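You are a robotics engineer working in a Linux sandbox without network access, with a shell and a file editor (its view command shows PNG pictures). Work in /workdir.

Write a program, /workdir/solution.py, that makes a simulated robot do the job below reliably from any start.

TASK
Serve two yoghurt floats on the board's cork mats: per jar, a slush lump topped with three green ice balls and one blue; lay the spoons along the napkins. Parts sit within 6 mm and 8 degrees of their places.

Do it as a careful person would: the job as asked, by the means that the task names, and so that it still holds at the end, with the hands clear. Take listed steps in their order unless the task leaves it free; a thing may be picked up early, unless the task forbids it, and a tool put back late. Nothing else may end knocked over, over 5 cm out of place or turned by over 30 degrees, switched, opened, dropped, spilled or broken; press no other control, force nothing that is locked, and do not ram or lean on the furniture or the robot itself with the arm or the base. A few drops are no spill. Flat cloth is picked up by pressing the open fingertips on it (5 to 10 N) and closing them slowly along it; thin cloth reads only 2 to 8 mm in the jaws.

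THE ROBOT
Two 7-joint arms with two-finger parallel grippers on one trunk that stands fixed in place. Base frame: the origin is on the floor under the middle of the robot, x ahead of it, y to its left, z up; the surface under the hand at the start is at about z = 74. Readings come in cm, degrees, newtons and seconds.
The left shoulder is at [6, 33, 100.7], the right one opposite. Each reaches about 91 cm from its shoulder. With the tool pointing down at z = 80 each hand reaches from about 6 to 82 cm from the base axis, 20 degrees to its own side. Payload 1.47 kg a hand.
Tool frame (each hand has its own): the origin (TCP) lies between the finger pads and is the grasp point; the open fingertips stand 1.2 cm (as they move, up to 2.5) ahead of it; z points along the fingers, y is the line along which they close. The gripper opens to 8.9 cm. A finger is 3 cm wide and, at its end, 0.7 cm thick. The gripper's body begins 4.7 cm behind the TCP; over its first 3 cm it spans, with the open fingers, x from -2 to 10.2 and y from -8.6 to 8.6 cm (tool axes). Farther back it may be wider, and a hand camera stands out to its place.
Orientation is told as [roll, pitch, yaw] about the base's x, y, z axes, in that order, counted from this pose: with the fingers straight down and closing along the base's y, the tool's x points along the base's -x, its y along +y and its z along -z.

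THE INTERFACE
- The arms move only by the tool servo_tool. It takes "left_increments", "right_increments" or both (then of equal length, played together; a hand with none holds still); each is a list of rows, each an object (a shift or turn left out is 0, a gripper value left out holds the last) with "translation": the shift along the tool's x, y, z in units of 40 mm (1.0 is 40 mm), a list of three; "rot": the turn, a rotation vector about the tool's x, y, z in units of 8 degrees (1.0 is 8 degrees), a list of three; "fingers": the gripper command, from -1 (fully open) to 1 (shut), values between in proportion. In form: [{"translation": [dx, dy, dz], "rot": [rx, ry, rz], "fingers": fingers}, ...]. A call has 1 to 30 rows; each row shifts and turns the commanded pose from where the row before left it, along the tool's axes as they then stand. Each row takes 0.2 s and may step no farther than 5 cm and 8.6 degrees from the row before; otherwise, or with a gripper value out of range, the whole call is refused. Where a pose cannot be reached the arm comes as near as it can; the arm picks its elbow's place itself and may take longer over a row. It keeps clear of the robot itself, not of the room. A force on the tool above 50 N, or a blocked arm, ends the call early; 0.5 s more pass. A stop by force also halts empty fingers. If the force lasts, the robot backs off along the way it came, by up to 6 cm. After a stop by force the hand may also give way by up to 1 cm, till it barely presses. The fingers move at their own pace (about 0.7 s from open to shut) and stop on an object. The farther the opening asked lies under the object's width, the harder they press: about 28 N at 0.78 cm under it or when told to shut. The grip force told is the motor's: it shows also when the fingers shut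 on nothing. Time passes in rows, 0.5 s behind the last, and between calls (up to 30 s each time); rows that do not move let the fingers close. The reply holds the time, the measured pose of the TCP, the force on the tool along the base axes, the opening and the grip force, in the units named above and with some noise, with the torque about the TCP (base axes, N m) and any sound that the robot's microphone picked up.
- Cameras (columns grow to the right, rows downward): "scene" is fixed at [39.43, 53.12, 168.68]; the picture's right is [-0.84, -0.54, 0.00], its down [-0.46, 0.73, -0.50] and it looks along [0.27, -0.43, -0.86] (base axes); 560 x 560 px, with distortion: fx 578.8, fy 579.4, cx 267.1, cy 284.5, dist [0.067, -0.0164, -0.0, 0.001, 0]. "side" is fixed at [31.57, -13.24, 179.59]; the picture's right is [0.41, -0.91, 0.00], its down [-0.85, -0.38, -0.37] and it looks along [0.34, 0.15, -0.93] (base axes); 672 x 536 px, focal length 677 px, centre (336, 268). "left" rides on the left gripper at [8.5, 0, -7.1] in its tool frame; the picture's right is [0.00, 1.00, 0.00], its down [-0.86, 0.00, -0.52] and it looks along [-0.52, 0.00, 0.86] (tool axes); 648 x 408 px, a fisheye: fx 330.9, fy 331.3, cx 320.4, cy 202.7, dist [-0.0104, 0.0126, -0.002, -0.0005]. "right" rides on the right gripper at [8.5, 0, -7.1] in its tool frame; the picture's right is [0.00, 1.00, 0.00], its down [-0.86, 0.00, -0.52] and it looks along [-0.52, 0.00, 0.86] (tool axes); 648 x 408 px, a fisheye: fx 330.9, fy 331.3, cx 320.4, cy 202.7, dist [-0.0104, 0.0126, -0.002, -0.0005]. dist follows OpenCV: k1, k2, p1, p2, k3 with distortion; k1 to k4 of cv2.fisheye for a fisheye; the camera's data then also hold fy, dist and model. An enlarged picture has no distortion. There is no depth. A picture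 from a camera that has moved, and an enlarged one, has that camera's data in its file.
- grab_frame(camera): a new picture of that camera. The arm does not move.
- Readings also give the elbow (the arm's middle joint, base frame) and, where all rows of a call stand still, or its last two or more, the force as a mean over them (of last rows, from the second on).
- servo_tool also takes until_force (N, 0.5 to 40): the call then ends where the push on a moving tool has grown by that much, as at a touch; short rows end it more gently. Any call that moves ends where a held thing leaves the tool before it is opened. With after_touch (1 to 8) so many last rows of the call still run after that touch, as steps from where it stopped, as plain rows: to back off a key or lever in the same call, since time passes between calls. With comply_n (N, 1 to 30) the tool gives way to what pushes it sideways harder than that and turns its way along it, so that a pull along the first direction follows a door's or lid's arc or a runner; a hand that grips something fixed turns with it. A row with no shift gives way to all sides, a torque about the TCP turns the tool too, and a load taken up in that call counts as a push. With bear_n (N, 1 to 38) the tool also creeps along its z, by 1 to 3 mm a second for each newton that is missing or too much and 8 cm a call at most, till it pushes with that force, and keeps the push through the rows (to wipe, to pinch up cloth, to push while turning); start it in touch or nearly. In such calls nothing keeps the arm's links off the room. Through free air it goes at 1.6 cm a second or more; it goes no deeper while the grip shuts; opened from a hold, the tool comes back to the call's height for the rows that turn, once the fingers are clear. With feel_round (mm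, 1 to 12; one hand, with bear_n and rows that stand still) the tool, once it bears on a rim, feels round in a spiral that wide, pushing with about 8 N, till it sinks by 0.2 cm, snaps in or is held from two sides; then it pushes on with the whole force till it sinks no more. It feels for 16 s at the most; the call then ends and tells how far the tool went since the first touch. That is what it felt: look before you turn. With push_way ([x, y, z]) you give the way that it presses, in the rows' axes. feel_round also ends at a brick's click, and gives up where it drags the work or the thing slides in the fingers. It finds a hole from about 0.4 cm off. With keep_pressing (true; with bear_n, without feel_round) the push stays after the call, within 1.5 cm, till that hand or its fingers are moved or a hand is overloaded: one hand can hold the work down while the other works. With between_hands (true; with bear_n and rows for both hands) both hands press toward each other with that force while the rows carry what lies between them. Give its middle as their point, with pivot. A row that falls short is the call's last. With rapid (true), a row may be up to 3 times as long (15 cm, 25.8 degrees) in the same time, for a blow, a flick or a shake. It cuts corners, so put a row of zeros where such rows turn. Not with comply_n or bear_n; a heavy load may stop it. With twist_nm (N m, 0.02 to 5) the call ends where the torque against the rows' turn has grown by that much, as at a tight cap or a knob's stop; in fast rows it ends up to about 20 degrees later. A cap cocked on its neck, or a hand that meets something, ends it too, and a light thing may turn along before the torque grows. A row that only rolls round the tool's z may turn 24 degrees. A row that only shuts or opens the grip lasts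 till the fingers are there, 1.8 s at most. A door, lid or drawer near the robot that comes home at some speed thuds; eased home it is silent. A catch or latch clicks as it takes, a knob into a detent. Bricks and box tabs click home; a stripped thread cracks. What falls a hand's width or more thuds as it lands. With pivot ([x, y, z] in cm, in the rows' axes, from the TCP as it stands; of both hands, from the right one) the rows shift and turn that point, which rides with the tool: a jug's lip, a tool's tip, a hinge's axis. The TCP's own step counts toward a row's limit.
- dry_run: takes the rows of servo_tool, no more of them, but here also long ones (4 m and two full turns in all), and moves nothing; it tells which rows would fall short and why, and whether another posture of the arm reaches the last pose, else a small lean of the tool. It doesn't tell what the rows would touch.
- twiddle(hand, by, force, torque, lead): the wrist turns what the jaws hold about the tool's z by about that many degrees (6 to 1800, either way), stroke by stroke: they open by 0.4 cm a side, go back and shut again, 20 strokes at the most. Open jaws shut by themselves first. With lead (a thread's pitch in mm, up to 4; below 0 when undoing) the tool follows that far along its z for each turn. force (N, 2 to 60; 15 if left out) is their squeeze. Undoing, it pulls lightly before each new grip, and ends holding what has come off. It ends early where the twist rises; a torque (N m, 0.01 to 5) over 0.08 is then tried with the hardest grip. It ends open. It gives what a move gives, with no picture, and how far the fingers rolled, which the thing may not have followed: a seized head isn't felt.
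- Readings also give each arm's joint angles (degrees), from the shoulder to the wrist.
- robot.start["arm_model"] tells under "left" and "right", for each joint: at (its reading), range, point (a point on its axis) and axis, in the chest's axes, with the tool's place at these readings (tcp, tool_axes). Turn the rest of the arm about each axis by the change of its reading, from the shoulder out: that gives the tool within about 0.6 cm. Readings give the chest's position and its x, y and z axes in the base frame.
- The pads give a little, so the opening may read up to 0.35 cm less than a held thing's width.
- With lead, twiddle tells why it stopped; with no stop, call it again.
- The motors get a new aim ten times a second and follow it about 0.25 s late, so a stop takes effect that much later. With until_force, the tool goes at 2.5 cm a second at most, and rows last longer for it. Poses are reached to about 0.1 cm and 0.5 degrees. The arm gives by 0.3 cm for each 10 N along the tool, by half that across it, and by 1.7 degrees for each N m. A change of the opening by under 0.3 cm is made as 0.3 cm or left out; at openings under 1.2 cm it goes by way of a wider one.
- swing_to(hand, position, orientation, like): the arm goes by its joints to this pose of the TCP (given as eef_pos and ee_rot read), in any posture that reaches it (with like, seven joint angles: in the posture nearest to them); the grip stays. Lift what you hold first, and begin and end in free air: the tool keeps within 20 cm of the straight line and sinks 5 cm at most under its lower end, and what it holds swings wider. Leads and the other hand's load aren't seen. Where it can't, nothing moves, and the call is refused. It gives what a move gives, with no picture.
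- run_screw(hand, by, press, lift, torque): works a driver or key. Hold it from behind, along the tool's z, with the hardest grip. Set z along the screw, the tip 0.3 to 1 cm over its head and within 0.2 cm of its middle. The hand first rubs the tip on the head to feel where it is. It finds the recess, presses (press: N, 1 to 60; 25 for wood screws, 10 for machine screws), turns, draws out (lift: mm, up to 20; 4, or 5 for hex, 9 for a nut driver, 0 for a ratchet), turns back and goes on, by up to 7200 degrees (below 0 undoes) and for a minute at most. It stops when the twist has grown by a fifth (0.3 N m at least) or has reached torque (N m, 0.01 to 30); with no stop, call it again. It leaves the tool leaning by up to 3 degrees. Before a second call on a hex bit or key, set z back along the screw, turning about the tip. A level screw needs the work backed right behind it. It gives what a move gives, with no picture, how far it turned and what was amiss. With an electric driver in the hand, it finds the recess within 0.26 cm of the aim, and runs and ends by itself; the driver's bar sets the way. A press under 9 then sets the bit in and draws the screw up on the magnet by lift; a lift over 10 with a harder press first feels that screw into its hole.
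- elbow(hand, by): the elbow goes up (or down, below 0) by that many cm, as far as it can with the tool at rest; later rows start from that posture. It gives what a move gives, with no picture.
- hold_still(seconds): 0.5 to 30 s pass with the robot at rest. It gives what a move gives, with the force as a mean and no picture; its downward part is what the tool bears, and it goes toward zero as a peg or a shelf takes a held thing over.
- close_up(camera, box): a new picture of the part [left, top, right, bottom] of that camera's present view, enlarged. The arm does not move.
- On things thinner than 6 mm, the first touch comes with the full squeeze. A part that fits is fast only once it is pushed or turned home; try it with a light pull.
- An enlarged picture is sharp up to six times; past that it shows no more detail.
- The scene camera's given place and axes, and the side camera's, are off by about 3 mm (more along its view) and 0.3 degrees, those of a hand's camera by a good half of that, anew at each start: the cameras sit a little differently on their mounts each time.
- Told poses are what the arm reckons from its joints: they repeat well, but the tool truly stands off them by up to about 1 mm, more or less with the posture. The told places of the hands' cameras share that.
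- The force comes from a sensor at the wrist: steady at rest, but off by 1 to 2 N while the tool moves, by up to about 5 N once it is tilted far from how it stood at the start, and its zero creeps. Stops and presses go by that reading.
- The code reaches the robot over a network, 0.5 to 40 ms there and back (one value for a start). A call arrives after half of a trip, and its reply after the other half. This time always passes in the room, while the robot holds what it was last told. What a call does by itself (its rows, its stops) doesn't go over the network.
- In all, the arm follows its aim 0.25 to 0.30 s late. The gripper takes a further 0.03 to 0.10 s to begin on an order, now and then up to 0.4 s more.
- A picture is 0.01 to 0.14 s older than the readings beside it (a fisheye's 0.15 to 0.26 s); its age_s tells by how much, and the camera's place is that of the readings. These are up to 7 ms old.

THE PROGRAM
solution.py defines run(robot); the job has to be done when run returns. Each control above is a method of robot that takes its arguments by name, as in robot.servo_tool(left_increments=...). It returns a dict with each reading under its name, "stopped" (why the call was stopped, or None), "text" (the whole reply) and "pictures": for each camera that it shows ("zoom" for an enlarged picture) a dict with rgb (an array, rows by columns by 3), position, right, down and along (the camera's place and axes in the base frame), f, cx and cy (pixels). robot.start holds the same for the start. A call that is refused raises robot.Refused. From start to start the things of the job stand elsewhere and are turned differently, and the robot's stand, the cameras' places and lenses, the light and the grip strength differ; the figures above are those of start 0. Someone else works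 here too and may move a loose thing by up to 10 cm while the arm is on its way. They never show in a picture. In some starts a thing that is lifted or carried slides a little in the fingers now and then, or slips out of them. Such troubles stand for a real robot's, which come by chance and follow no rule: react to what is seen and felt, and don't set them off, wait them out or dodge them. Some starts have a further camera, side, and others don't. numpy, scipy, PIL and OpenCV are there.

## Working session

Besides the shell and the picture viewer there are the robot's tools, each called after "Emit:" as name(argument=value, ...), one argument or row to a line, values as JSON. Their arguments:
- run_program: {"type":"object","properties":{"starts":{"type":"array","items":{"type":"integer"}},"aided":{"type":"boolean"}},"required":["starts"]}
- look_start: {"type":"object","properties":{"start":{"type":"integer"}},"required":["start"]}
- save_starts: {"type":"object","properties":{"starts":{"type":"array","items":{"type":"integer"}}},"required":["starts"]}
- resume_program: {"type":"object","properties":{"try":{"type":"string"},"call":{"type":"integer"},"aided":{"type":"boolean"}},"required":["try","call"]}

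Start 0 reads:
time_s: 0.0
left_eef_pos: [36.44, 14.35, 108.38]
left_ee_rot: [0.0, 0.0, 0.1]
left_contact_force: [0.0, 0.0, 0.0]
left_torque: [0.0, 0.0, 0.0]
left_finger_gap: 8.88
left_grip_force: 0.0
left_joint angles: [61.4, -26.0, -23.1, 120.4, -10.0, 83.8, -138.5]
left_elbow: [3.69, 41.51, 129.2]
right_eef_pos: [41.92, -19.59, 108.91]
right_ee_rot: [0.0, 0.0, 0.0]
right_contact_force: [0.0, 0.0, 0.0]
right_torque: [0.0, 0.0, 0.0]
right_finger_gap: 8.88
right_grip_force: 0.1
right_joint angles: [81.2, -29.8, -45.9, 114.6, -20.9, 87.3, -139.7]
right_elbow: [8.0, -44.8, 127.91]
chest position: [0.02, 0.01, 100.7]
chest axes: [[1.0, 0.0004, 0.0], [-0.0004, 1.0, 0.0], [0.0, 0.0, 1.0]]
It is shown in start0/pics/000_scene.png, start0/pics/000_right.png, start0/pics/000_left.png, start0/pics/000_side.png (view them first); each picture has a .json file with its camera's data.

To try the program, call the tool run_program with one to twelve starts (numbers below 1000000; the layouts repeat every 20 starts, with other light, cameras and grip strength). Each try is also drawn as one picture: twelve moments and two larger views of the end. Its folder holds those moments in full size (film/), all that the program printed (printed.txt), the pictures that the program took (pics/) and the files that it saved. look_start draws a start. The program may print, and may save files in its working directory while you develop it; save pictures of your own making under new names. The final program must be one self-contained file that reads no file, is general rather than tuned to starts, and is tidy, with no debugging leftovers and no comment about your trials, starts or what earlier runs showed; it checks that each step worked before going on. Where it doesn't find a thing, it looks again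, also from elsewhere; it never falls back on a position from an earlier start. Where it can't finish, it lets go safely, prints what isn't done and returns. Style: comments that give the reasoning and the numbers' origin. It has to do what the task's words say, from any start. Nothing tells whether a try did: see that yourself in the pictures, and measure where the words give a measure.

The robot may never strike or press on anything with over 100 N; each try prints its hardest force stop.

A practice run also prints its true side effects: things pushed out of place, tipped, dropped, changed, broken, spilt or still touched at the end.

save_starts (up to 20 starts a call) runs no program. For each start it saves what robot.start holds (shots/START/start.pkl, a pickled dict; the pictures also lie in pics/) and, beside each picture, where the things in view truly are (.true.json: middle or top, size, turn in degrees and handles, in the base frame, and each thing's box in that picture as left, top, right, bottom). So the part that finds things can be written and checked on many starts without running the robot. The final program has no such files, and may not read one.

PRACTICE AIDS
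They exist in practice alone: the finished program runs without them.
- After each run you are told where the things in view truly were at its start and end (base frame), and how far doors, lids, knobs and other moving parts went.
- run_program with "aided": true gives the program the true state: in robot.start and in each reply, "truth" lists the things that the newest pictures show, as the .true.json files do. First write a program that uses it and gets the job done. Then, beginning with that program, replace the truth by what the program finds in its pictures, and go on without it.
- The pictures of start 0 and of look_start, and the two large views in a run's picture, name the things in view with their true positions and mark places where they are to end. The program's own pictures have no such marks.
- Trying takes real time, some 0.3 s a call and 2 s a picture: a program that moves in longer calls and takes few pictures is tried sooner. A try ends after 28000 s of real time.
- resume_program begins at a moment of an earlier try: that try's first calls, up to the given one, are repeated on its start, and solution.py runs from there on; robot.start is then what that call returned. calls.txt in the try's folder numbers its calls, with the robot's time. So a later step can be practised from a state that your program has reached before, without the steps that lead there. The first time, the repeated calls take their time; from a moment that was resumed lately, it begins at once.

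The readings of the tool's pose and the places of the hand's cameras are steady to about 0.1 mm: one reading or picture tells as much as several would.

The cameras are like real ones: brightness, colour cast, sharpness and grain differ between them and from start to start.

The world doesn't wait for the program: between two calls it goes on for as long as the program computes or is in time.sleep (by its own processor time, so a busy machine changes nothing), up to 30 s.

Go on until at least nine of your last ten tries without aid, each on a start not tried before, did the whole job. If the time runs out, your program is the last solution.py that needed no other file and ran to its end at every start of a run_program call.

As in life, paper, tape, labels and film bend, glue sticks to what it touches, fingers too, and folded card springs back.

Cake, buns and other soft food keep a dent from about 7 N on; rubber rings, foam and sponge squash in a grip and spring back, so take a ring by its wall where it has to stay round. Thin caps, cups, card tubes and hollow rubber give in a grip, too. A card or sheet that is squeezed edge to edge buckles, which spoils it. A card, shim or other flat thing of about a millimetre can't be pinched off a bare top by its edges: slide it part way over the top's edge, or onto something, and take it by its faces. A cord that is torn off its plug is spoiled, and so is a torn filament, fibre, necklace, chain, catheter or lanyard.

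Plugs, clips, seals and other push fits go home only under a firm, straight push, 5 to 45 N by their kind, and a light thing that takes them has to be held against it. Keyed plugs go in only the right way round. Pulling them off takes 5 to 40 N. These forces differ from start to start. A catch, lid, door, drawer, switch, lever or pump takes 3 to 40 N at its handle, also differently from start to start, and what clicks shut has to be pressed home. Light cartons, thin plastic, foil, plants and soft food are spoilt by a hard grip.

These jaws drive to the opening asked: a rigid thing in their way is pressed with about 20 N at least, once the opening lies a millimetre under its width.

```bash
cd /workdir; ls -laR . | head -50; for f in start0/pics/*.json; do echo $f; cat $f; echo; done; python3 -V; nproc; free -g
```

```text
.:
total 16
drwxr-xr-x  4 agent agent 4096 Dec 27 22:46 .
drwxr-xr-x 22 root  root  4096 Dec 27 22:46 ..
drwxr-xr-x  2 agent agent 4096 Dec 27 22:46 pics
drwxr-xr-x  3 agent agent 4096 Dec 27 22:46 start0

./pics:
total 8
drwxr-xr-x 2 agent agent 4096 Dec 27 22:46 .
drwxr-xr-x 4 agent agent 4096 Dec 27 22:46 ..

./start0:
total 12
drwxr-xr-x 3 agent agent 4096 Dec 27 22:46 .
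drwxr-xr-x 4 agent agent 4096 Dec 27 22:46 ..
drwxr-xr-x 2 agent agent 4096 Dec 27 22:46 pics

./start0/pics:
total 1608
drwxr-xr-x 2 agent agent   4096 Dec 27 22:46 .
drwxr-xr-x 3 agent agent   4096 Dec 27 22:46 ..
-rw-r--r-- 1 agent agent    266 Jan  1  1970 000_left.json
-rw-r--r-- 1 agent agent 309272 Jan  1  1970 000_left.png
-rw-r--r-- 1 agent agent    270 Jan  1  1970 000_right.json
-rw-r--r-- 1 agent agent 317344 Jan  1  1970 000_right.png
-rw-r--r-- 1 agent agent    271 Jan  1  1970 000_scene.json
-rw-r--r-- 1 agent agent 472063 Jan  1  1970 000_scene.png
-rw-r--r-- 1 agent agent    196 Jan  1  1970 000_side.json
-rw-r--r-- 1 agent agent 515932 Jan  1  1970 000_side.png
start0/pics/000_left.json
{"position": [28.02, 14.33, 115.5], "right": [-0.0006, 1.0, 0.0022], "down": [0.856, -0.0007, 0.517], "along": [0.517, 0.0022, -0.856], "f": 330.9, "cx": 320.4, "cy": 202.7, "fy": 331.3, "dist": [-0.0104, 0.0126, -0.002, -0.0005], "model": "fisheye", "age_s": 0.205}
start0/pics/000_right.json
{"position": [33.38, -19.69, 115.98], "right": [0.0003, 1.0, 0.003], "down": [0.8556, -0.0018, 0.5176], "along": [0.5176, 0.0024, -0.8555], "f": 330.9, "cx": 320.4, "cy": 202.7, "fy": 331.3, "dist": [-0.0104, 0.0126, -0.002, -0.0005], "model": "fisheye", "age_s": 0.237}
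start0/pics/000_scene.json
{"position": [39.43, 53.12, 168.68], "right": [-0.8427, -0.5384, 0.0], "down": [-0.4649, 0.7276, -0.5045], "along": [0.2716, -0.4251, -0.8634], "f": 578.8, "cx": 267.1, "cy": 284.5, "fy": 579.4, "dist": [0.067, -0.0164, -0.0, 0.001, 0], "model": "radial", "age_s": 0.114}
start0/pics/000_side.json
{"position": [31.57, -13.24, 179.59], "right": [0.4064, -0.9137, 0.0], "down": [-0.8489, -0.3775, -0.3699], "along": [0.338, 0.1503, -0.9291], "f": 676.9, "cx": 336.0, "cy": 268.0, "age_s": 0.136}
Python 3.13.15
2
               total        used        free      shared  buff/cache   available
Mem:               3           0           3           0           0           3
Swap:              0           0           0
```

View /workdir/start0/pics/000_scene.png

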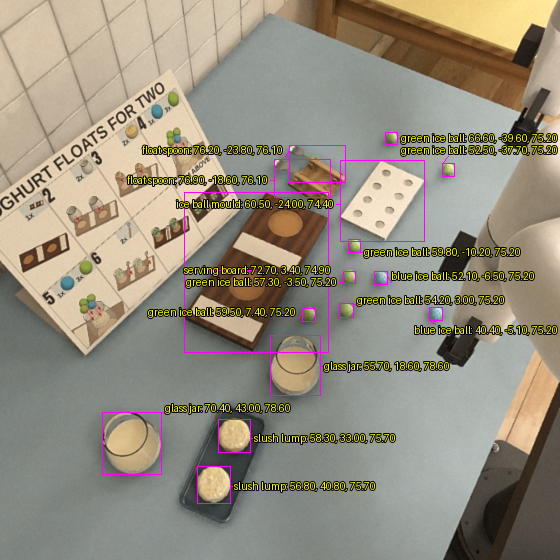

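View /workdir/start0/pics/000_side.png

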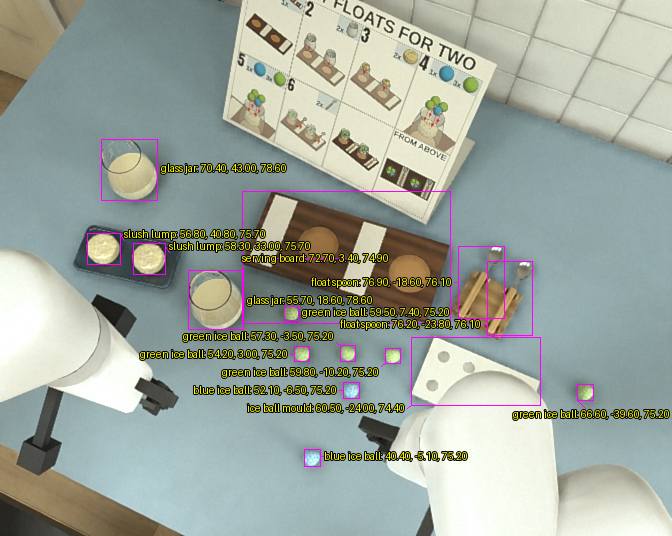

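View /workdir/start0/pics/000_left.png

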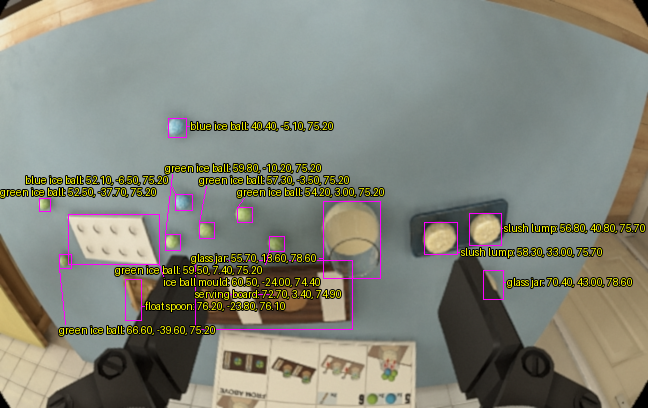

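View /workdir/start0/pics/000_right.png

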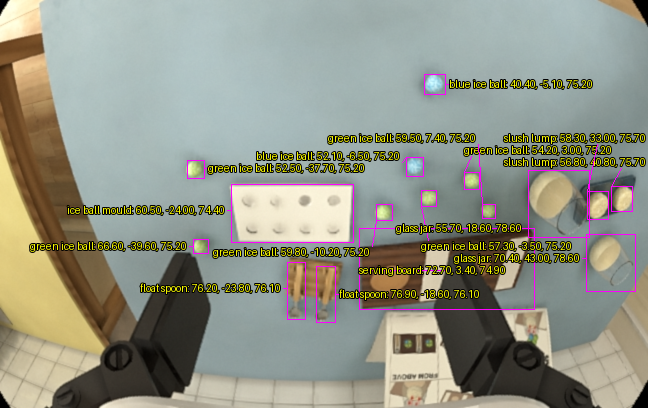

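Emit:
save_starts(
  starts=[0,1,2,3,4,5,6,7,8,9,10,11,12,13,14,15,16,17,18,19],
)

```text
shots/0: start.pkl, pics/000_scene.true.json, pics/000_right.true.json, pics/000_left.true.json, pics/000_side.true.json
shots/1: start.pkl, pics/000_scene.true.json, pics/000_right.true.json, pics/000_left.true.json, pics/000_side.true.json
shots/2: start.pkl, pics/000_scene.true.json, pics/000_right.true.json, pics/000_left.true.json, pics/000_side.true.json
shots/3: start.pkl, pics/000_scene.true.json, pics/000_right.true.json, pics/000_left.true.json, pics/000_side.true.json
shots/4: start.pkl, pics/000_scene.true.json, pics/000_right.true.json, pics/000_left.true.json, pics/000_side.true.json
shots/5: start.pkl, pics/000_scene.true.json, pics/000_right.true.json, pics/000_left.true.json, pics/000_side.true.json
shots/6: start.pkl, pics/000_scene.true.json, pics/000_right.true.json, pics/000_left.true.json, pics/000_side.true.json
shots/7: start.pkl, pics/000_scene.true.json, pics/000_right.true.json, pics/000_left.true.json, pics/000_side.true.json
shots/8: start.pkl, pics/000_scene.true.json, pics/000_right.true.json, pics/000_left.true.json, pics/000_side.true.json
shots/9: start.pkl, pics/000_scene.true.json, pics/000_right.true.json, pics/000_left.true.json, pics/000_side.true.json
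shots/10: start.pkl, pics/000_scene.true.json, pics/000_right.true.json, pics/000_left.true.json, pics/000_side.true.json
shots/11: start.pkl, pics/000_scene.true.json, pics/000_right.true.json, pics/000_left.true.json, pics/000_side.true.json
shots/12: start.pkl, pics/000_scene.true.json, pics/000_right.true.json, pics/000_left.true.json, pics/000_side.true.json
shots/13: start.pkl, pics/000_scene.true.json, pics/000_right.true.json, pics/000_left.true.json, pics/000_side.true.json
shots/14: start.pkl, pics/000_scene.true.json, pics/000_right.true.json, pics/000_left.true.json, pics/000_side.true.json
shots/15: start.pkl, pics/000_scene.true.json, pics/000_right.true.json, pics/000_left.true.json, pics/000_side.true.json
shots/16: start.pkl, pics/000_scene.true.json, pics/000_right.true.json, pics/000_left.true.json, pics/000_side.true.json
shots/17: start.pkl, pics/000_scene.true.json, pics/000_right.true.json, pics/000_left.true.json, pics/000_side.true.json
shots/18: start.pkl, pics/000_scene.true.json, pics/000_right.true.json, pics/000_left.true.json, pics/000_side.true.json
shots/19: start.pkl, pics/000_scene.true.json, pics/000_right.true.json, pics/000_left.true.json, pics/000_side.true.json
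```

```bash
cd /workdir; ls -R shots/0; cat shots/0/pics/000_side.true.json; echo; python3 -c "
import pickle
d=pickle.load(open('shots/0/start.pkl','rb'))
for k,v in d.items():
    if k=='pictures':
        for c,p in v.items(): print(c,{a:(b if a!='rgb' else b.shape) for a,b in p.items()})
    else: print(k,repr(v))
"; pip list 2>/dev/null
```

```text
shots/0:
pics
start.pkl

shots/0/pics:
000_left.json
000_left.png
000_left.true.json
000_right.json
000_right.png
000_right.true.json
000_scene.json
000_scene.png
000_scene.true.json
000_side.json
000_side.png
000_side.true.json
{"time_s": 0.0, "things": [{"name": "serving board", "centre": [72.7, 3.4, 74.9], "size": [32.0, 14.0, 1.7], "yaw": 95.0, "tilt": 0, "foot_top_z": [74.0, 75.7], "box": [242, 191, 450, 323]}, {"name": "glass jar", "centre": [70.4, 43.0, 78.6], "size": [8.1, 8.1, 9.2], "yaw": -114.0, "tilt": 0, "foot_top_z": [74.0, 83.2], "box": [101, 139, 157, 200]}, {"name": "slush lump", "centre": [56.8, 40.8, 75.7], "size": [5.0, 4.9, 2.6], "yaw": -79.0, "tilt": 0, "foot_top_z": [74.4, 77.0], "box": [87, 233, 120, 264]}, {"name": "float spoon", "centre": [76.9, -18.6, 76.1], "size": [2.5, 14.2, 1.0], "yaw": -97.0, "tilt": 0, "foot_top_z": [75.6, 76.6], "box": [458, 246, 504, 318]}, {"name": "green ice ball", "centre": [54.2, 3.0, 75.2], "size": [2.4, 2.4, 2.4], "yaw": 37.0, "tilt": 0, "foot_top_z": [74.0, 76.4], "box": [294, 346, 309, 361]}, {"name": "green ice ball", "centre": [52.5, -37.7, 75.2], "size": [2.4, 2.4, 2.4], "yaw": 174.0, "tilt": 0, "foot_top_z": [74.0, 76.4]}, {"name": "green ice ball", "centre": [57.3, -3.5, 75.2], "size": [2.4, 2.4, 2.4], "yaw": 18.0, "tilt": 0, "foot_top_z": [74.0, 76.4], "box": [340, 345, 355, 361]}, {"name": "blue ice ball", "centre": [52.1, -6.5, 75.2], "size": [2.4, 2.4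, 2.4], "yaw": -139.0, "tilt": 0, "foot_top_z": [74.0, 76.4], "box": [343, 382, 359, 398]}, {"name": "glass jar", "centre": [55.7, 18.6, 78.6], "size": [8.1, 8.1, 9.2], "yaw": -150.0, "tilt": 0, "foot_top_z": [74.0, 83.2], "box": [188, 270, 243, 329]}, {"name": "slush lump", "centre": [58.3, 33.0, 75.7], "size": [5.0, 4.9, 2.6], "yaw": -79.0, "tilt": 0, "foot_top_z": [74.4, 77.0], "box": [133, 243, 165, 274]}, {"name": "float spoon", "centre": [76.2, -23.8, 76.1], "size": [2.5, 14.2, 1.0], "yaw": -97.0, "tilt": 0, "foot_top_z": [75.6, 76.6], "box": [487, 261, 532, 335]}, {"name": "green ice ball", "centre": [59.5, 7.4, 75.2], "size": [2.4, 2.4, 2.4], "yaw": 148.0, "tilt": 0, "foot_top_z": [74.0, 76.4], "box": [284, 306, 298, 320]}, {"name": "green ice ball", "centre": [59.8, -10.2, 75.2], "size": [2.4, 2.4, 2.4], "yaw": 175.0, "tilt": 0, "foot_top_z": [74.0, 76.4], "box": [385, 348, 400, 363]}, {"name": "green ice ball", "centre": [66.6, -39.6, 75.2], "size": [2.4, 2.4, 2.4], "yaw": -160.0, "tilt": 0, "foot_top_z": [74.0, 76.4], "box": [577, 384, 593, 400]}, {"name": "blue ice ball", "centre": [40.4, -5.1, 75.2], "size": [2.4, 2.4, 2.4], "yaw": -157.0, "tilt": 0, "foot_top_z": [74.0, 76.4], "box": [304, 449, 320, 466]}, {"name": "ice ball mould", "centre": [60.5, -24.0, 74.4], "size": [17.6, 10.0, 0.9], "yaw": -90.0, "tilt": 0, "foot_top_z": [74.0, 74.9], "box": [411, 337, 540, 405]}]}
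stopped None
text 'time_s: 0.0\nleft_eef_pos: [36.44, 14.35, 108.38]\nleft_ee_rot: [0.0, 0.0, 0.1]\nleft_contact_force: [0.0, 0.0, 0.0]\nleft_torque: [0.0, 0.0, 0.0]\nleft_finger_gap: 8.88\nleft_grip_force: 0.0\nleft_joint angles: [61.4, -26.0, -23.1, 120.4, -10.0, 83.8, -138.5]\nleft_elbow: [3.69, 41.51, 129.2]\nright_eef_pos: [41.92, -19.59, 108.91]\nright_ee_rot: [0.0, 0.0, 0.0]\nright_contact_force: [0.0, 0.0, 0.0]\nright_torque: [0.0, 0.0, 0.0]\nright_finger_gap: 8.88\nright_grip_force: 0.1\nright_joint angles: [81.2, -29.8, -45.9, 114.6, -20.9, 87.3, -139.7]\nright_elbow: [8.0, -44.8, 127.91]\nchest position: [0.02, 0.01, 100.7]\nchest axes: [[1.0, 0.0004, 0.0], [-0.0004, 1.0, 0.0], [0.0, 0.0, 1.0]]'
time_s 0.0
left_eef_pos [36.44, 14.35, 108.38]
left_ee_rot [0.0, 0.0, 0.1]
left_contact_force [0.0, 0.0, 0.0]
left_torque [0.0, 0.0, 0.0]
left_finger_gap 8.88
left_grip_force 0.0
left_joint angles [61.4, -26.0, -23.1, 120.4, -10.0, 83.8, -138.5]
left_elbow [3.69, 41.51, 129.2]
right_eef_pos [41.92, -19.59, 108.91]
right_ee_rot [0.0, 0.0, 0.0]
right_contact_force [0.0, 0.0, 0.0]
right_torque [0.0, 0.0, 0.0]
right_finger_gap 8.88
right_grip_force 0.1
right_joint angles [81.2, -29.8, -45.9, 114.6, -20.9, 87.3, -139.7]
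right_elbow [8.0, -44.8, 127.91]
chest position [0.02, 0.01, 100.7]
chest axes [[1.0, 0.0004, 0.0], [-0.0004, 1.0, 0.0], [0.0, 0.0, 1.0]]
scene {'position': array([ 39.43,  53.12, 168.68]), 'right': array([-0.8427, -0.5384,  0.    ]), 'down': array([-0.4649,  0.7276, -0.5045]), 'along': array([ 0.2716, -0.4251, -0.8634]), 'f': 578.8, 'cx': 267.1, 'cy': 284.5, 'fy': 579.4, 'dist': array([ 0.067 , -0.0164, -0.    ,  0.001 ,  0.    ]), 'model': 'radial', 'age_s': 0.114, 'rgb': (560, 560, 3)}
right {'position': array([ 33.38, -19.69, 115.98]), 'right': array([3.e-04, 1.e+00, 3.e-03]), 'down': array([ 0.8556, -0.0018,  0.5176]), 'along': array([ 0.5176,  0.0024, -0.8555]), 'f': 330.9, 'cx': 320.4, 'cy': 202.7, 'fy': 331.3, 'dist': array([-0.0104,  0.0126, -0.002 , -0.0005]), 'model': 'fisheye', 'age_s': 0.237, 'rgb': (408, 648, 3)}
left {'position': array([ 28.02,  14.33, 115.5 ]), 'right': array([-6.0e-04,  1.0e+00,  2.2e-03]), 'down': array([ 8.56e-01, -7.00e-04,  5.17e-01]), 'along': array([ 0.517 ,  0.0022, -0.856 ]), 'f': 330.9, 'cx': 320.4, 'cy': 202.7, 'fy': 331.3, 'dist': array([-0.0104,  0.0126, -0.002 , -0.0005]), 'model': 'fisheye', 'age_s': 0.205, 'rgb': (408, 648, 3)}
side {'position': array([ 31.57, -13.24, 179.59]), 'right': array([ 0.4064, -0.9137,  0.    ]), 'down': array([-0.8489, -0.3775, -0.3699]), 'along': array([ 0.338 ,  0.1503, -0.9291]), 'f': 676.9, 'cx': 336.0, 'cy': 268.0, 'age_s': 0.136, 'rgb': (536, 672, 3)}
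arm_model {'left': {'at': [61.39, -26.0, -23.13, 120.44, -9.98, 83.8, -138.48], 'range': [[-175.0, 175.0], [-116.0, 118.0], [-175.0, 175.0], [-3.0, 181.0], [-175.0, 175.0], [-95.0, 178.0], [-175.0, 175.0]], 'point': [[6.0, 33.0, 0.0], [6.0, 33.0, 0.0], [-0.15, 44.28, 26.33], [3.74, 41.46, 28.45], [30.76, 19.37, 32.35], [30.76, 19.37, 32.35], [36.45, 14.33, 22.65]], 'axis': [[0.0, 0.0, -1.0], [0.8779, 0.4788, 0.0], [0.2099, -0.3849, -0.8988], [0.6383, 0.7503, -0.1722], [-0.7449, 0.6584, 0.1078], [0.6623, 0.7492, 0.0001], [-0.0002, 0.0001, 1.0]], 'slides': [False, False, False, False, False, False, False], 'tcp': [36.46, 14.33, 7.67], 'tool_axes': [[-1.0, -0.0008, -0.0002], [-0.0008, 1.0, -0.0001], [0.0002, -0.0001, -1.0]]}, 'right': {'at': [81.16, -29.76, -45.89, 114.59, -20.91, 87.25, -139.65], 'range': [[-175.0, 175.0], [-116.0, 118.0], [-175.0, 175.0], [-3.0, 181.0], [-175.0, 175.0], [-95.0, 178.0], [-175.0, 175.0]], 'point': [[6.0, -33.0, 0.0], [6.0, -33.0, 0.0], [3.76, -47.37, 25.44], [7.98, -44.81, 27.25], [36.1, -24.55, 32.87], [36.1, -24.55, 32.87], [41.9, -19.63, 23.18]], 'axis': [[0.0, 0.0, 1.0], [-0.9881, 0.1537, 0.0], [-0.0763, -0.4905, 0.8681], [-0.592, 0.7229, 0.3564], [0.7613, 0.6467, -0.0471], [-0.6474, 0.7621, -0.0001], [0.0007, 0.0005, -1.0]], 'slides': [False, False, False, False, False, False, False], 'tcp': [41.91, -19.62, 8.2], 'tool_axes': [[-1.0, 0.0001, -0.0007], [0.0001, 1.0, 0.0005], [0.0007, 0.0005, -1.0]]}}
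```

```bash
cd /workdir; python3 -c "
import cv2,numpy as np,scipy;print(cv2.__version__,np.__version__,scipy.__version__)
import pickle,json,glob
for s in range(20):
    d=pickle.load(open(f'shots/{s}/start.pkl','rb'))
    print('---',s,[k for k in d if k in('scene','side','left','right')], 'keys pictures' if 'pictures' in d else '', d['left_eef_pos'],d['right_eef_pos'],d['chest position'])
    th={}
    for f in glob.glob(f'shots/{s}/pics/*.true.json'):
        for t in json.load(open(f))['things']:
            th[(t['name'],tuple(t['centre']))]=t
    for k in sorted(th): 
        t=th[k];print('  ',t['name'],t['centre'],t['size'],t['yaw'],t['foot_top_z'], {a:b for a,b in t.items() if a not in ('name','centre','size','yaw','foot_top_z','box','tilt')} or '') if 'ice ball'!=t['name'][-8:] else None
    print('   balls',[(k[0][0],)+k[1][:2] for k in sorted(th) if k[0].endswith('ice ball')], [th[k]['size'] for k in th if k[0].endswith('ice ball')][0])
"

```

```text
4.12.0 2.3.5 1.16.1
--- 0 [] keys pictures [36.44, 14.35, 108.38] [41.92, -19.59, 108.91] [0.02, 0.01, 100.7]
   float spoon [76.2, -23.8, 76.1] [2.5, 14.2, 1.0] -97.0 [75.6, 76.6] 
   float spoon [76.9, -18.6, 76.1] [2.5, 14.2, 1.0] -97.0 [75.6, 76.6] 
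   glass jar [55.7, 18.6, 78.6] [8.1, 8.1, 9.2] -150.0 [74.0, 83.2] 
   glass jar [70.4, 43.0, 78.6] [8.1, 8.1, 9.2] -114.0 [74.0, 83.2] 
   ice ball mould [60.5, -24.0, 74.4] [17.6, 10.0, 0.9] -90.0 [74.0, 74.9] 
   serving board [72.7, 3.4, 74.9] [32.0, 14.0, 1.7] 95.0 [74.0, 75.7] 
   slush lump [56.8, 40.8, 75.7] [5.0, 4.9, 2.6] -79.0 [74.4, 77.0] 
   slush lump [58.3, 33.0, 75.7] [5.0, 4.9, 2.6] -79.0 [74.4, 77.0] 
   balls [('b', 40.4, -5.1), ('b', 52.1, -6.5), ('g', 52.5, -37.7), ('g', 54.2, 3.0), ('g', 57.3, -3.5), ('g', 59.5, 7.4), ('g', 59.8, -10.2), ('g', 66.6, -39.6)] [2.4, 2.4, 2.4]
--- 1 [] keys pictures [37.25, 12.16, 108.62] [41.43, -20.65, 108.89] [0.02, -0.02, 100.68]
   float spoon [80.5, -20.9, 76.1] [2.5, 14.2, 1.0] -92.0 [75.6, 76.6] 
   float spoon [80.7, -15.7, 76.1] [2.5, 14.2, 1.0] -92.0 [75.6, 76.6] 
   glass jar [70.2, 34.4, 78.6] [8.1, 8.1, 9.2] 3.0 [74.0, 83.2] 
   glass jar [72.3, 20.5, 78.6] [8.1, 8.1, 9.2] 60.0 [74.0, 83.2] 
   ice ball mould [55.5, -24.0, 74.4] [17.6, 10.0, 0.9] -90.0 [74.0, 74.9] 
   serving board [55.6, 6.2, 74.9] [32.0, 14.0, 1.7] -85.0 [74.0, 75.7] 
   slush lump [52.1, 30.7, 75.7] [5.0, 4.9, 2.6] -94.0 [74.4, 77.0] 
   slush lump [52.7, 38.7, 75.7] [5.0, 4.9, 2.6] -94.0 [74.4, 77.0] 
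   balls [('b', 42.5, -10.8), ('b', 77.5, -35.0), ('g', 64.8, -33.3), ('g', 67.4, -25.3), ('g', 69.7, -11.7), ('g', 70.1, -16.8), ('g', 70.4, 4.5), ('g', 71.1, -4.5)] [2.4, 2.4, 2.4]
--- 2 [] keys pictures [61.7, 21.17, 98.27] [40.95, -21.58, 105.71] [0.01, -0.0, 100.7]
   float spoon [75.3, -28.5, 76.1] [2.5, 14.2, 1.0] -91.0 [75.6, 76.6] 
   float spoon [75.5, -23.3, 76.1] [2.5, 14.2, 1.0] -91.0 [75.6, 76.6] 
   glass jar [61.3, 22.7, 78.6] [8.1, 8.1, 9.2] -52.0 [74.0, 83.2] 
   glass jar [74.4, 24.4, 78.6] [8.1, 8.1, 9.2] -44.0 [74.0, 83.2] 
   serving board [65.3, 1.7, 74.9] [32.0, 14.0, 1.7] -178.0 [74.0, 75.7] 
   slush dish [38.5, 28.1, 74.4] [17.0, 8.5, 0.9] -77.0 [74.0, 74.9] 
   slush lump [37.6, 32.0, 75.7] [5.0, 4.9, 2.6] -77.0 [74.4, 77.0] 
   slush lump [39.4, 24.3, 75.7] [5.0, 4.9, 2.6] -77.0 [74.4, 77.0] 
   balls [('b', 44.3, -4.3), ('b', 62.8, -11.1), ('g', 39.4, 10.9), ('g', 41.2, -19.3), ('g', 45.1, -33.2), ('g', 46.1, -8.8), ('g', 69.7, -9.8), ('g', 77.5, -10.4)] [2.4, 2.4, 2.4]
--- 3 [] keys pictures [46.46, 20.51, 98.91] [41.81, -19.84, 106.89] [0.0, -0.01, 100.7]
   float spoon [71.8, -25.2, 76.1] [2.5, 14.2, 1.0] -104.0 [75.6, 76.6] 
   float spoon [73.1, -20.2, 76.1] [2.5, 14.2, 1.0] -104.0 [75.6, 76.6] 
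   glass jar [60.1, 30.2, 78.6] [8.1, 8.1, 9.2] -101.0 [74.0, 83.2] 
   glass jar [76.8, 26.4, 78.6] [8.1, 8.1, 9.2] -22.0 [74.0, 83.2] 
   serving board [59.8, 4.4, 74.9] [32.0, 14.0, 1.7] -92.0 [74.0, 75.7] 
   slush dish [43.2, 26.7, 74.4] [17.0, 8.5, 0.9] -95.0 [74.0, 74.9] 
   slush lump [42.9, 22.7, 75.7] [5.0, 4.9, 2.6] -95.0 [74.4, 77.0] 
   slush lump [43.6, 30.7, 75.7] [5.0, 4.9, 2.6] -95.0 [74.4, 77.0] 
   balls [('b', 40.3, -36.3), ('b', 75.6, -7.7), ('g', 34.8, -18.7), ('g', 41.2, -13.8), ('g', 42.2, 7.1), ('g', 70.5, -4.4), ('g', 73.2, 14.6), ('g', 83.4, -5.8)] [2.4, 2.4, 2.4]
--- 4 [] keys pictures [50.33, 10.28, 104.91] [56.56, -28.7, 98.18] [0.01, -0.01, 100.7]
   float spoon [75.3, -20.5, 76.1] [2.5, 14.2, 1.0] -87.0 [75.6, 76.6] 
   float spoon [75.6, -25.7, 76.1] [2.5, 14.2, 1.0] -87.0 [75.6, 76.6] 
   glass jar [78.9, 17.9, 78.6] [8.1, 8.1, 9.2] -110.0 [74.0, 83.2] 
   glass jar [83.6, 37.1, 78.6] [8.1, 8.1, 9.2] -130.0 [74.0, 83.2] 
   ice ball mould [60.5, -24.0, 74.4] [17.6, 10.0, 0.9] -90.0 [74.0, 74.9] 
   serving board [62.7, -0.4, 74.9] [32.0, 14.0, 1.7] -3.0 [74.0, 75.7] 
   slush lump [65.4, 28.0, 75.7] [5.0, 4.9, 2.6] -98.0 [74.4, 77.0] 
   slush lump [66.5, 35.9, 75.7] [5.0, 4.9, 2.6] -98.0 [74.4, 77.0] 
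   balls [('b', 47.7, -31.1), ('b', 49.3, -25.2), ('g', 40.4, -11.9), ('g', 43.6, -22.3), ('g', 54.3, -11.9), ('g', 55.8, -41.9), ('g', 78.0, -11.7), ('g', 83.5, -33.4)] [2.4, 2.4, 2.4]
--- 5 [] keys pictures [48.74, 21.79, 98.22] [34.62, -61.01, 103.58] [-0.01, -0.0, 100.68]
   float spoon [73.5, -28.4, 76.1] [2.5, 14.2, 1.0] -95.0 [75.6, 76.6] 
   float spoon [73.9, -23.3, 76.1] [2.5, 14.2, 1.0] -95.0 [75.6, 76.6] 
   glass jar [45.3, 9.3, 78.6] [8.1, 8.1, 9.2] -179.0 [74.0, 83.2] 
   glass jar [76.2, 30.7, 78.6] [8.1, 8.1, 9.2] 118.0 [74.0, 83.2] 
   serving board [58.0, 5.0, 74.9] [32.0, 14.0, 1.7] -90.0 [74.0, 75.7] 
   slush dish [50.7, 33.1, 74.4] [17.0, 8.5, 0.9] -96.0 [74.0, 74.9] 
   slush lump [50.3, 29.2, 75.7] [5.0, 4.9, 2.6] -96.0 [74.4, 77.0] 
   slush lump [51.0, 37.1, 75.7] [5.0, 4.9, 2.6] -96.0 [74.4, 77.0] 
   balls [('b', 35.7, -27.1), ('b', 58.3, -38.3), ('g', 36.1, -21.4), ('g', 42.1, -11.4), ('g', 42.6, -30.6), ('g', 45.5, -1.5), ('g', 70.8, 2.6), ('g', 78.9, -33.7)] [2.4, 2.4, 2.4]
--- 6 [] keys pictures [38.78, 5.67, 107.06] [54.47, -30.97, 100.47] [-0.01, -0.01, 100.71]
   float spoon [70.8, -23.1, 76.1] [2.5, 14.2, 1.0] -81.0 [75.6, 76.6] 
   float spoon [71.6, -28.3, 76.1] [2.5, 14.2, 1.0] -81.0 [75.6, 76.6] 
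   glass jar [57.3, 41.9, 78.6] [8.1, 8.1, 9.2] -148.0 [74.0, 83.2] 
   glass jar [75.9, 15.7, 78.6] [8.1, 8.1, 9.2] 85.0 [74.0, 83.2] 
   ice ball mould [53.7, -28.8, 74.4] [17.6, 10.0, 0.9] -86.0 [74.0, 74.9] 
   serving board [43.5, 2.9, 74.9] [32.0, 14.0, 1.7] 10.0 [74.0, 75.7] 
   slush lump [58.8, 28.7, 75.7] [5.0, 4.9, 2.6] -54.0 [74.4, 77.0] 
   slush lump [63.5, 22.2, 75.7] [5.0, 4.9, 2.6] -54.0 [74.4, 77.0] 
   balls [('b', 48.9, -42.2), ('b', 61.1, -46.8), ('g', 33.7, -27.9), ('g', 44.5, -21.5), ('g', 51.1, -11.8), ('g', 51.4, -31.1), ('g', 66.9, -8.2), ('g', 73.6, -14.5)] [2.4, 2.4, 2.4]
--- 7 [] keys pictures [44.89, 11.18, 100.91] [48.13, -24.33, 101.14] [-0.01, -0.01, 100.69]
   float spoon [73.0, -25.2, 76.1] [2.5, 14.2, 1.0] -98.0 [75.6, 76.6] 
   float spoon [73.7, -20.1, 76.1] [2.5, 14.2, 1.0] -98.0 [75.6, 76.6] 
   glass jar [72.2, 11.3, 78.6] [8.1, 8.1, 9.2] -56.0 [74.0, 83.2] 
   glass jar [75.1, 45.6, 78.6] [8.1, 8.1, 9.2] 17.0 [74.0, 83.2] 
   ice ball mould [55.5, -19.0, 74.4] [17.6, 10.0, 0.9] -90.0 [74.0, 74.9] 
   serving board [58.0, 10.0, 74.9] [32.0, 14.0, 1.7] -90.0 [74.0, 75.7] 
   slush lump [52.0, 44.0, 75.7] [5.0, 4.9, 2.6] -80.0 [74.4, 77.0] 
   slush lump [53.4, 36.1, 75.7] [5.0, 4.9, 2.6] -80.0 [74.4, 77.0] 
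   balls [('b', 44.6, -11.0), ('b', 70.5, -1.0), ('g', 42.7, -33.6), ('g', 44.6, -28.4), ('g', 47.2, -3.9), ('g', 47.2, 19.7), ('g', 63.9, -34.3), ('g', 76.0, 2.3)] [2.4, 2.4, 2.4]
--- 8 [] keys pictures [44.62, 12.42, 102.07] [43.69, -30.08, 104.64] [-0.0, -0.0, 100.69]
   float spoon [70.1, -30.6, 76.1] [2.5, 14.2, 1.0] -86.0 [75.6, 76.6] 
   float spoon [70.5, -35.7, 76.1] [2.5, 14.2, 1.0] -86.0 [75.6, 76.6] 
   glass jar [69.2, 38.9, 78.6] [8.1, 8.1, 9.2] -95.0 [74.0, 83.2] 
   glass jar [72.9, 11.5, 78.6] [8.1, 8.1, 9.2] 125.0 [74.0, 83.2] 
   ice ball mould [55.5, -34.0, 74.4] [17.6, 10.0, 0.9] -90.0 [74.0, 74.9] 
   serving board [58.0, -5.0, 74.9] [32.0, 14.0, 1.7] -90.0 [74.0, 75.7] 
   slush lump [51.4, 23.9, 75.7] [5.0, 4.9, 2.6] -117.0 [74.4, 77.0] 
   slush lump [55.0, 31.1, 75.7] [5.0, 4.9, 2.6] -117.0 [74.4, 77.0] 
   balls [('b', 73.2, -15.2), ('b', 77.3, -8.9), ('g', 34.9, -34.6), ('g', 37.7, -3.8), ('g', 42.5, -34.1), ('g', 43.9, -26.4), ('g', 45.3, -9.9), ('g', 72.7, -43.7)] [2.4, 2.4, 2.4]
--- 9 [] keys pictures [38.23, 8.52, 105.78] [37.82, -26.62, 106.49] [0.0, 0.0, 100.68]
   float spoon [71.4, -26.4, 76.1] [2.5, 14.2, 1.0] -87.0 [75.6, 76.6] 
   float spoon [71.6, -31.6, 76.1] [2.5, 14.2, 1.0] -87.0 [75.6, 76.6] 
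   glass jar [82.7, 17.2, 78.6] [8.1, 8.1, 9.2] 86.0 [74.0, 83.2] 
   glass jar [84.1, 31.7, 78.6] [8.1, 8.1, 9.2] 138.0 [74.0, 83.2] 
   ice ball mould [55.5, -29.0, 74.4] [17.6, 10.0, 0.9] -90.0 [74.0, 74.9] 
   serving board [61.5, -1.6, 74.9] [32.0, 14.0, 1.7] -97.0 [74.0, 75.7] 
   slush lump [51.7, 23.9, 75.7] [5.0, 4.9, 2.6] -125.0 [74.4, 77.0] 
   slush lump [56.2, 30.4, 75.7] [5.0, 4.9, 2.6] -125.0 [74.4, 77.0] 
   balls [('b', 45.7, -34.8), ('b', 49.7, 7.0), ('g', 31.0, -21.4), ('g', 39.4, -9.7), ('g', 44.7, -18.5), ('g', 50.0, -44.8), ('g', 59.7, -43.2), ('g', 76.0, -19.0)] [2.4, 2.4, 2.4]
--- 10 [] keys pictures [42.33, 18.65, 104.42] [49.19, -27.53, 102.2] [-0.02, -0.01, 100.71]
   float spoon [69.4, -25.8, 76.1] [2.5, 14.2, 1.0] -108.0 [75.6, 76.6] 
   float spoon [71.0, -20.9, 76.1] [2.5, 14.2, 1.0] -108.0 [75.6, 76.6] 
   glass jar [64.9, 31.0, 78.6] [8.1, 8.1, 9.2] -108.0 [74.0, 83.2] 
   glass jar [72.3, 15.6, 78.6] [8.1, 8.1, 9.2] 160.0 [74.0, 83.2] 
   ice ball mould [55.5, -24.0, 74.4] [17.6, 10.0, 0.9] -90.0 [74.0, 74.9] 
   serving board [45.7, 7.6, 74.9] [32.0, 14.0, 1.7] 162.0 [74.0, 75.7] 
   slush lump [48.6, 40.3, 75.7] [5.0, 4.9, 2.6] -89.0 [74.4, 77.0] 
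   slush lump [48.7, 32.3, 75.7] [5.0, 4.9, 2.6] -89.0 [74.4, 77.0] 
   balls [('b', 69.2, -2.5), ('b', 70.5, -14.0), ('g', 49.1, -7.8), ('g', 50.6, -39.2), ('g', 58.8, -7.6), ('g', 72.5, -7.8), ('g', 77.7, -9.9), ('g', 78.0, -32.6)] [2.4, 2.4, 2.4]
--- 11 [] keys pictures [41.36, 20.77, 108.22] [45.35, -9.19, 100.79] [-0.01, 0.01, 100.71]
   float spoon [80.8, -5.4, 76.1] [2.5, 14.2, 1.0] -75.0 [75.6, 76.6] 
   float spoon [82.1, -10.4, 76.1] [2.5, 14.2, 1.0] -75.0 [75.6, 76.6] 
   glass jar [52.7, 23.5, 78.6] [8.1, 8.1, 9.2] -166.0 [74.0, 83.2] 
   glass jar [78.3, 53.2, 78.6] [8.1, 8.1, 9.2] 117.0 [74.0, 83.2] 
   ice ball mould [55.5, -14.0, 74.4] [17.6, 10.0, 0.9] -90.0 [74.0, 74.9] 
   serving board [69.4, 17.4, 74.9] [32.0, 14.0, 1.7] -84.0 [74.0, 75.7] 
   slush lump [53.4, 51.0, 75.7] [5.0, 4.9, 2.6] -59.0 [74.4, 77.0] 
   slush lump [57.5, 44.1, 75.7] [5.0, 4.9, 2.6] -59.0 [74.4, 77.0] 
   balls [('b', 36.3, -7.7), ('b', 49.0, 8.7), ('g', 41.2, 7.6), ('g', 41.4, -27.9), ('g', 47.1, -22.6), ('g', 47.8, 14.2), ('g', 69.1, -3.5), ('g', 73.1, -25.3)] [2.4, 2.4, 2.4]
--- 12 [] keys pictures [46.15, 26.81, 101.53] [38.14, -8.87, 107.9] [-0.01, -0.0, 100.69]
   float spoon [73.2, -23.1, 76.1] [2.5, 14.2, 1.0] -100.0 [75.6, 76.6] 
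   float spoon [74.1, -17.9, 76.1] [2.5, 14.2, 1.0] -100.0 [75.6, 76.6] 
   glass jar [69.5, 44.5, 78.6] [8.1, 8.1, 9.2] 18.0 [74.0, 83.2] 
   glass jar [76.6, 8.5, 78.6] [8.1, 8.1, 9.2] 176.0 [74.0, 83.2] 
   serving board [57.4, 9.2, 74.9] [32.0, 14.0, 1.7] -89.0 [74.0, 75.7] 
   slush dish [52.0, 37.2, 74.4] [17.0, 8.5, 0.9] -77.0 [74.0, 74.9] 
   slush lump [51.1, 41.1, 75.7] [5.0, 4.9, 2.6] -77.0 [74.4, 77.0] 
   slush lump [52.9, 33.3, 75.7] [5.0, 4.9, 2.6] -77.0 [74.4, 77.0] 
   balls [('b', 41.9, -20.0), ('b', 46.5, -8.1), ('g', 35.6, -13.9), ('g', 38.6, 9.1), ('g', 45.1, 2.3), ('g', 50.3, -38.1), ('g', 69.3, 4.1), ('g', 74.9, -7.1)] [2.4, 2.4, 2.4]
--- 13 [] keys pictures [44.87, 11.43, 99.12] [42.35, -18.61, 102.14] [0.01, -0.0, 100.72]
   float spoon [71.1, -26.6, 76.1] [2.5, 14.2, 1.0] -90.0 [75.6, 76.6] 
   float spoon [71.1, -21.4, 76.1] [2.5, 14.2, 1.0] -90.0 [75.6, 76.6] 
   glass jar [69.7, 27.4, 78.6] [8.1, 8.1, 9.2] 7.0 [74.0, 83.2] 
   glass jar [76.4, 41.9, 78.6] [8.1, 8.1, 9.2] 97.0 [74.0, 83.2] 
   ice ball mould [55.5, -24.0, 74.4] [17.6, 10.0, 0.9] -90.0 [74.0, 74.9] 
   serving board [62.4, 3.9, 74.9] [32.0, 14.0, 1.7] -84.0 [74.0, 75.7] 
   slush lump [44.4, 35.1, 75.7] [5.0, 4.9, 2.6] -76.0 [74.4, 77.0] 
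   slush lump [46.4, 27.3, 75.7] [5.0, 4.9, 2.6] -76.0 [74.4, 77.0] 
   balls [('b', 76.4, -8.0), ('b', 84.5, -25.3), ('g', 44.4, -3.2), ('g', 46.6, 9.1), ('g', 66.1, -32.6), ('g', 75.0, -16.0), ('g', 77.5, 0.8), ('g', 77.7, 10.8)] [2.4, 2.4, 2.4]
--- 14 [] keys pictures [44.03, 14.07, 103.53] [38.27, -26.05, 108.9] [0.01, 0.02, 100.7]
   float spoon [77.5, -26.5, 76.1] [2.5, 14.2, 1.0] -77.0 [75.6, 76.6] 
   float spoon [78.7, -31.5, 76.1] [2.5, 14.2, 1.0] -77.0 [75.6, 76.6] 
   glass jar [72.3, 36.0, 78.6] [8.1, 8.1, 9.2] -90.0 [74.0, 83.2] 
   glass jar [78.6, 23.4, 78.6] [8.1, 8.1, 9.2] 50.0 [74.0, 83.2] 
   serving board [56.5, 8.9, 74.9] [32.0, 14.0, 1.7] 0.0 [74.0, 75.7] 
   slush dish [59.2, 26.6, 74.4] [17.0, 8.5, 0.9] -82.0 [74.0, 74.9] 
   slush lump [58.6, 30.6, 75.7] [5.0, 4.9, 2.6] -82.0 [74.4, 77.0] 
   slush lump [59.8, 22.7, 75.7] [5.0, 4.9, 2.6] -82.0 [74.4, 77.0] 
   balls [('b', 38.2, -32.8), ('b', 78.8, -3.7), ('g', 37.0, -38.3), ('g', 52.6, -40.0), ('g', 63.7, -9.4), ('g', 69.8, -42.5), ('g', 76.3, -20.1), ('g', 80.2, -8.7)] [2.4, 2.4, 2.4]
--- 15 [] keys pictures [37.41, 11.56, 108.82] [41.11, -21.22, 105.24] [-0.0, 0.01, 100.7]
   float spoon [74.4, -25.3, 76.1] [2.5, 14.2, 1.0] -84.0 [75.6, 76.6] 
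   float spoon [75.0, -30.4, 76.1] [2.5, 14.2, 1.0] -84.0 [75.6, 76.6] 
   glass jar [75.4, 11.9, 78.6] [8.1, 8.1, 9.2] -124.0 [74.0, 83.2] 
   glass jar [76.6, -11.9, 78.6] [8.1, 8.1, 9.2] 58.0 [74.0, 83.2] 
   ice ball mould [55.5, -29.0, 74.4] [17.6, 10.0, 0.9] -90.0 [74.0, 74.9] 
   serving board [49.3, 8.9, 74.9] [32.0, 14.0, 1.7] 0.0 [74.0, 75.7] 
   slush lump [49.5, 26.0, 75.7] [5.0, 4.9, 2.6] -92.0 [74.4, 77.0] 
   slush lump [49.7, 34.0, 75.7] [5.0, 4.9, 2.6] -92.0 [74.4, 77.0] 
   balls [('b', 39.8, -18.6), ('b', 67.5, -13.1), ('g', 43.9, -34.7), ('g', 47.6, -41.5), ('g', 50.3, -9.2), ('g', 57.3, -15.8), ('g', 61.6, -3.0), ('g', 62.8, -12.8)] [2.4, 2.4, 2.4]
--- 16 [] keys pictures [40.81, 21.96, 108.62] [43.14, -16.78, 102.14] [0.01, -0.0, 100.7]
   float spoon [74.5, -17.4, 76.1] [2.5, 14.2, 1.0] -99.0 [75.6, 76.6] 
   float spoon [75.3, -12.2, 76.1] [2.5, 14.2, 1.0] -99.0 [75.6, 76.6] 
   glass jar [44.8, 20.2, 78.6] [8.1, 8.1, 9.2] 125.0 [74.0, 83.2] 
   glass jar [76.1, 42.6, 78.6] [8.1, 8.1, 9.2] 10.0 [74.0, 83.2] 
   ice ball mould [60.5, -14.0, 74.4] [17.6, 10.0, 0.9] -90.0 [74.0, 74.9] 
   serving board [68.3, 15.8, 74.9] [32.0, 14.0, 1.7] 99.0 [74.0, 75.7] 
   slush lump [55.0, 42.5, 75.7] [5.0, 4.9, 2.6] -101.0 [74.4, 77.0] 
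   slush lump [56.4, 50.4, 75.7] [5.0, 4.9, 2.6] -101.0 [74.4, 77.0] 
   balls [('b', 49.8, 1.8), ('b', 78.1, -4.5), ('g', 41.7, -17.7), ('g', 51.5, -24.5), ('g', 51.6, -17.8), ('g', 69.9, -28.0), ('g', 81.6, 7.4), ('g', 84.3, -6.8)] [2.4, 2.4, 2.4]
--- 17 [] keys pictures [45.53, 8.38, 101.47] [47.23, -33.44, 101.1] [-0.01, -0.01, 100.69]
   float spoon [69.4, -35.9, 76.1] [2.5, 14.2, 1.0] -110.0 [75.6, 76.6] 
   float spoon [71.2, -31.0, 76.1] [2.5, 14.2, 1.0] -110.0 [75.6, 76.6] 
   glass jar [76.1, 11.4, 78.6] [8.1, 8.1, 9.2] 36.0 [74.0, 83.2] 
   glass jar [83.3, 30.5, 78.6] [8.1, 8.1, 9.2] 162.0 [74.0, 83.2] 
   ice ball mould [55.6, -33.1, 74.4] [17.6, 10.0, 0.9] -90.0 [74.0, 74.9] 
   serving board [64.3, -7.0, 74.9] [32.0, 14.0, 1.7] 5.0 [74.0, 75.7] 
   slush lump [47.5, 26.6, 75.7] [5.0, 4.9, 2.6] -51.0 [74.4, 77.0] 
   slush lump [52.6, 20.4, 75.7] [5.0, 4.9, 2.6] -51.0 [74.4, 77.0] 
   balls [('b', 33.9, -27.9), ('b', 78.9, -22.0), ('g', 35.9, -45.2), ('g', 39.4, -35.2), ('g', 53.1, -35.2), ('g', 62.1, -45.6), ('g', 66.8, -20.7), ('g', 77.1, -43.6)] [2.4, 2.4, 2.4]
--- 18 [] keys pictures [44.4, 13.02, 98.92] [42.01, -19.49, 107.35] [0.01, -0.01, 100.68]
   float spoon [71.3, -19.8, 76.1] [2.5, 14.2, 1.0] -88.0 [75.6, 76.6] 
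   float spoon [71.5, -25.0, 76.1] [2.5, 14.2, 1.0] -88.0 [75.6, 76.6] 
   glass jar [62.9, 34.2, 78.6] [8.1, 8.1, 9.2] -17.0 [74.0, 83.2] 
   glass jar [71.5, 3.5, 78.6] [8.1, 8.1, 9.2] -80.0 [74.0, 83.2] 
   serving board [57.0, 5.5, 74.9] [32.0, 14.0, 1.7] -87.0 [74.0, 75.7] 
   slush dish [40.7, 27.4, 74.4] [17.0, 8.5, 0.9] -100.0 [74.0, 74.9] 
   slush lump [40.0, 23.5, 75.7] [5.0, 4.9, 2.6] -100.0 [74.4, 77.0] 
   slush lump [41.4, 31.4, 75.7] [5.0, 4.9, 2.6] -100.0 [74.4, 77.0] 
   balls [('b', 32.8, -21.2), ('b', 34.4, -9.1), ('g', 43.4, -2.7), ('g', 47.5, -38.8), ('g', 66.6, -34.8), ('g', 68.0, -6.1), ('g', 72.1, -32.9), ('g', 72.9, -4.7)] [2.4, 2.4, 2.4]
--- 19 [] keys pictures [44.89, 11.22, 102.0] [32.37, -63.17, 104.76] [-0.01, 0.01, 100.7]
   float spoon [70.3, -34.8, 76.1] [2.5, 14.2, 1.0] -99.0 [75.6, 76.6] 
   float spoon [71.1, -29.7, 76.1] [2.5, 14.2, 1.0] -99.0 [75.6, 76.6] 
   glass jar [66.2, 17.9, 78.6] [8.1, 8.1, 9.2] -3.0 [74.0, 83.2] 
   glass jar [71.3, -2.8, 78.6] [8.1, 8.1, 9.2] 92.0 [74.0, 83.2] 
   serving board [41.1, -2.3, 74.9] [32.0, 14.0, 1.7] -169.0 [74.0, 75.7] 
   slush dish [57.7, 33.0, 74.4] [17.0, 8.5, 0.9] -80.0 [74.0, 74.9] 
   slush lump [57.1, 36.9, 75.7] [5.0, 4.9, 2.6] -80.0 [74.4, 77.0] 
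   slush lump [58.4, 29.0, 75.7] [5.0, 4.9, 2.6] -80.0 [74.4, 77.0] 
   balls [('b', 36.7, -22.7), ('b', 45.9, -34.8), ('g', 34.7, -35.7), ('g', 38.2, -16.7), ('g', 60.0, -43.7), ('g', 66.4, -42.4), ('g', 67.5, -10.8), ('g', 76.1, -41.5)] [2.4, 2.4, 2.4]
```

```bash
cd /workdir; python3 -c "
import cv2,numpy as np,pickle
for part in range(2):
  ims=[]
  for s in range(10*part,10*part+10):
    d=pickle.load(open(f'shots/{s}/start.pkl','rb'))
    p=d.get('pictures',d)
    ims.append(cv2.resize(p['scene']['rgb'][...,::-1],(480,480),interpolation=cv2.INTER_AREA))
  ims+= [ims[0]*0]*2
  cv2.imwrite(f'm_scene{part}.png',np.vstack([np.hstack(ims[i*4:i*4+4]) for i in range(3)]))
"
```

```text
(no output)
```

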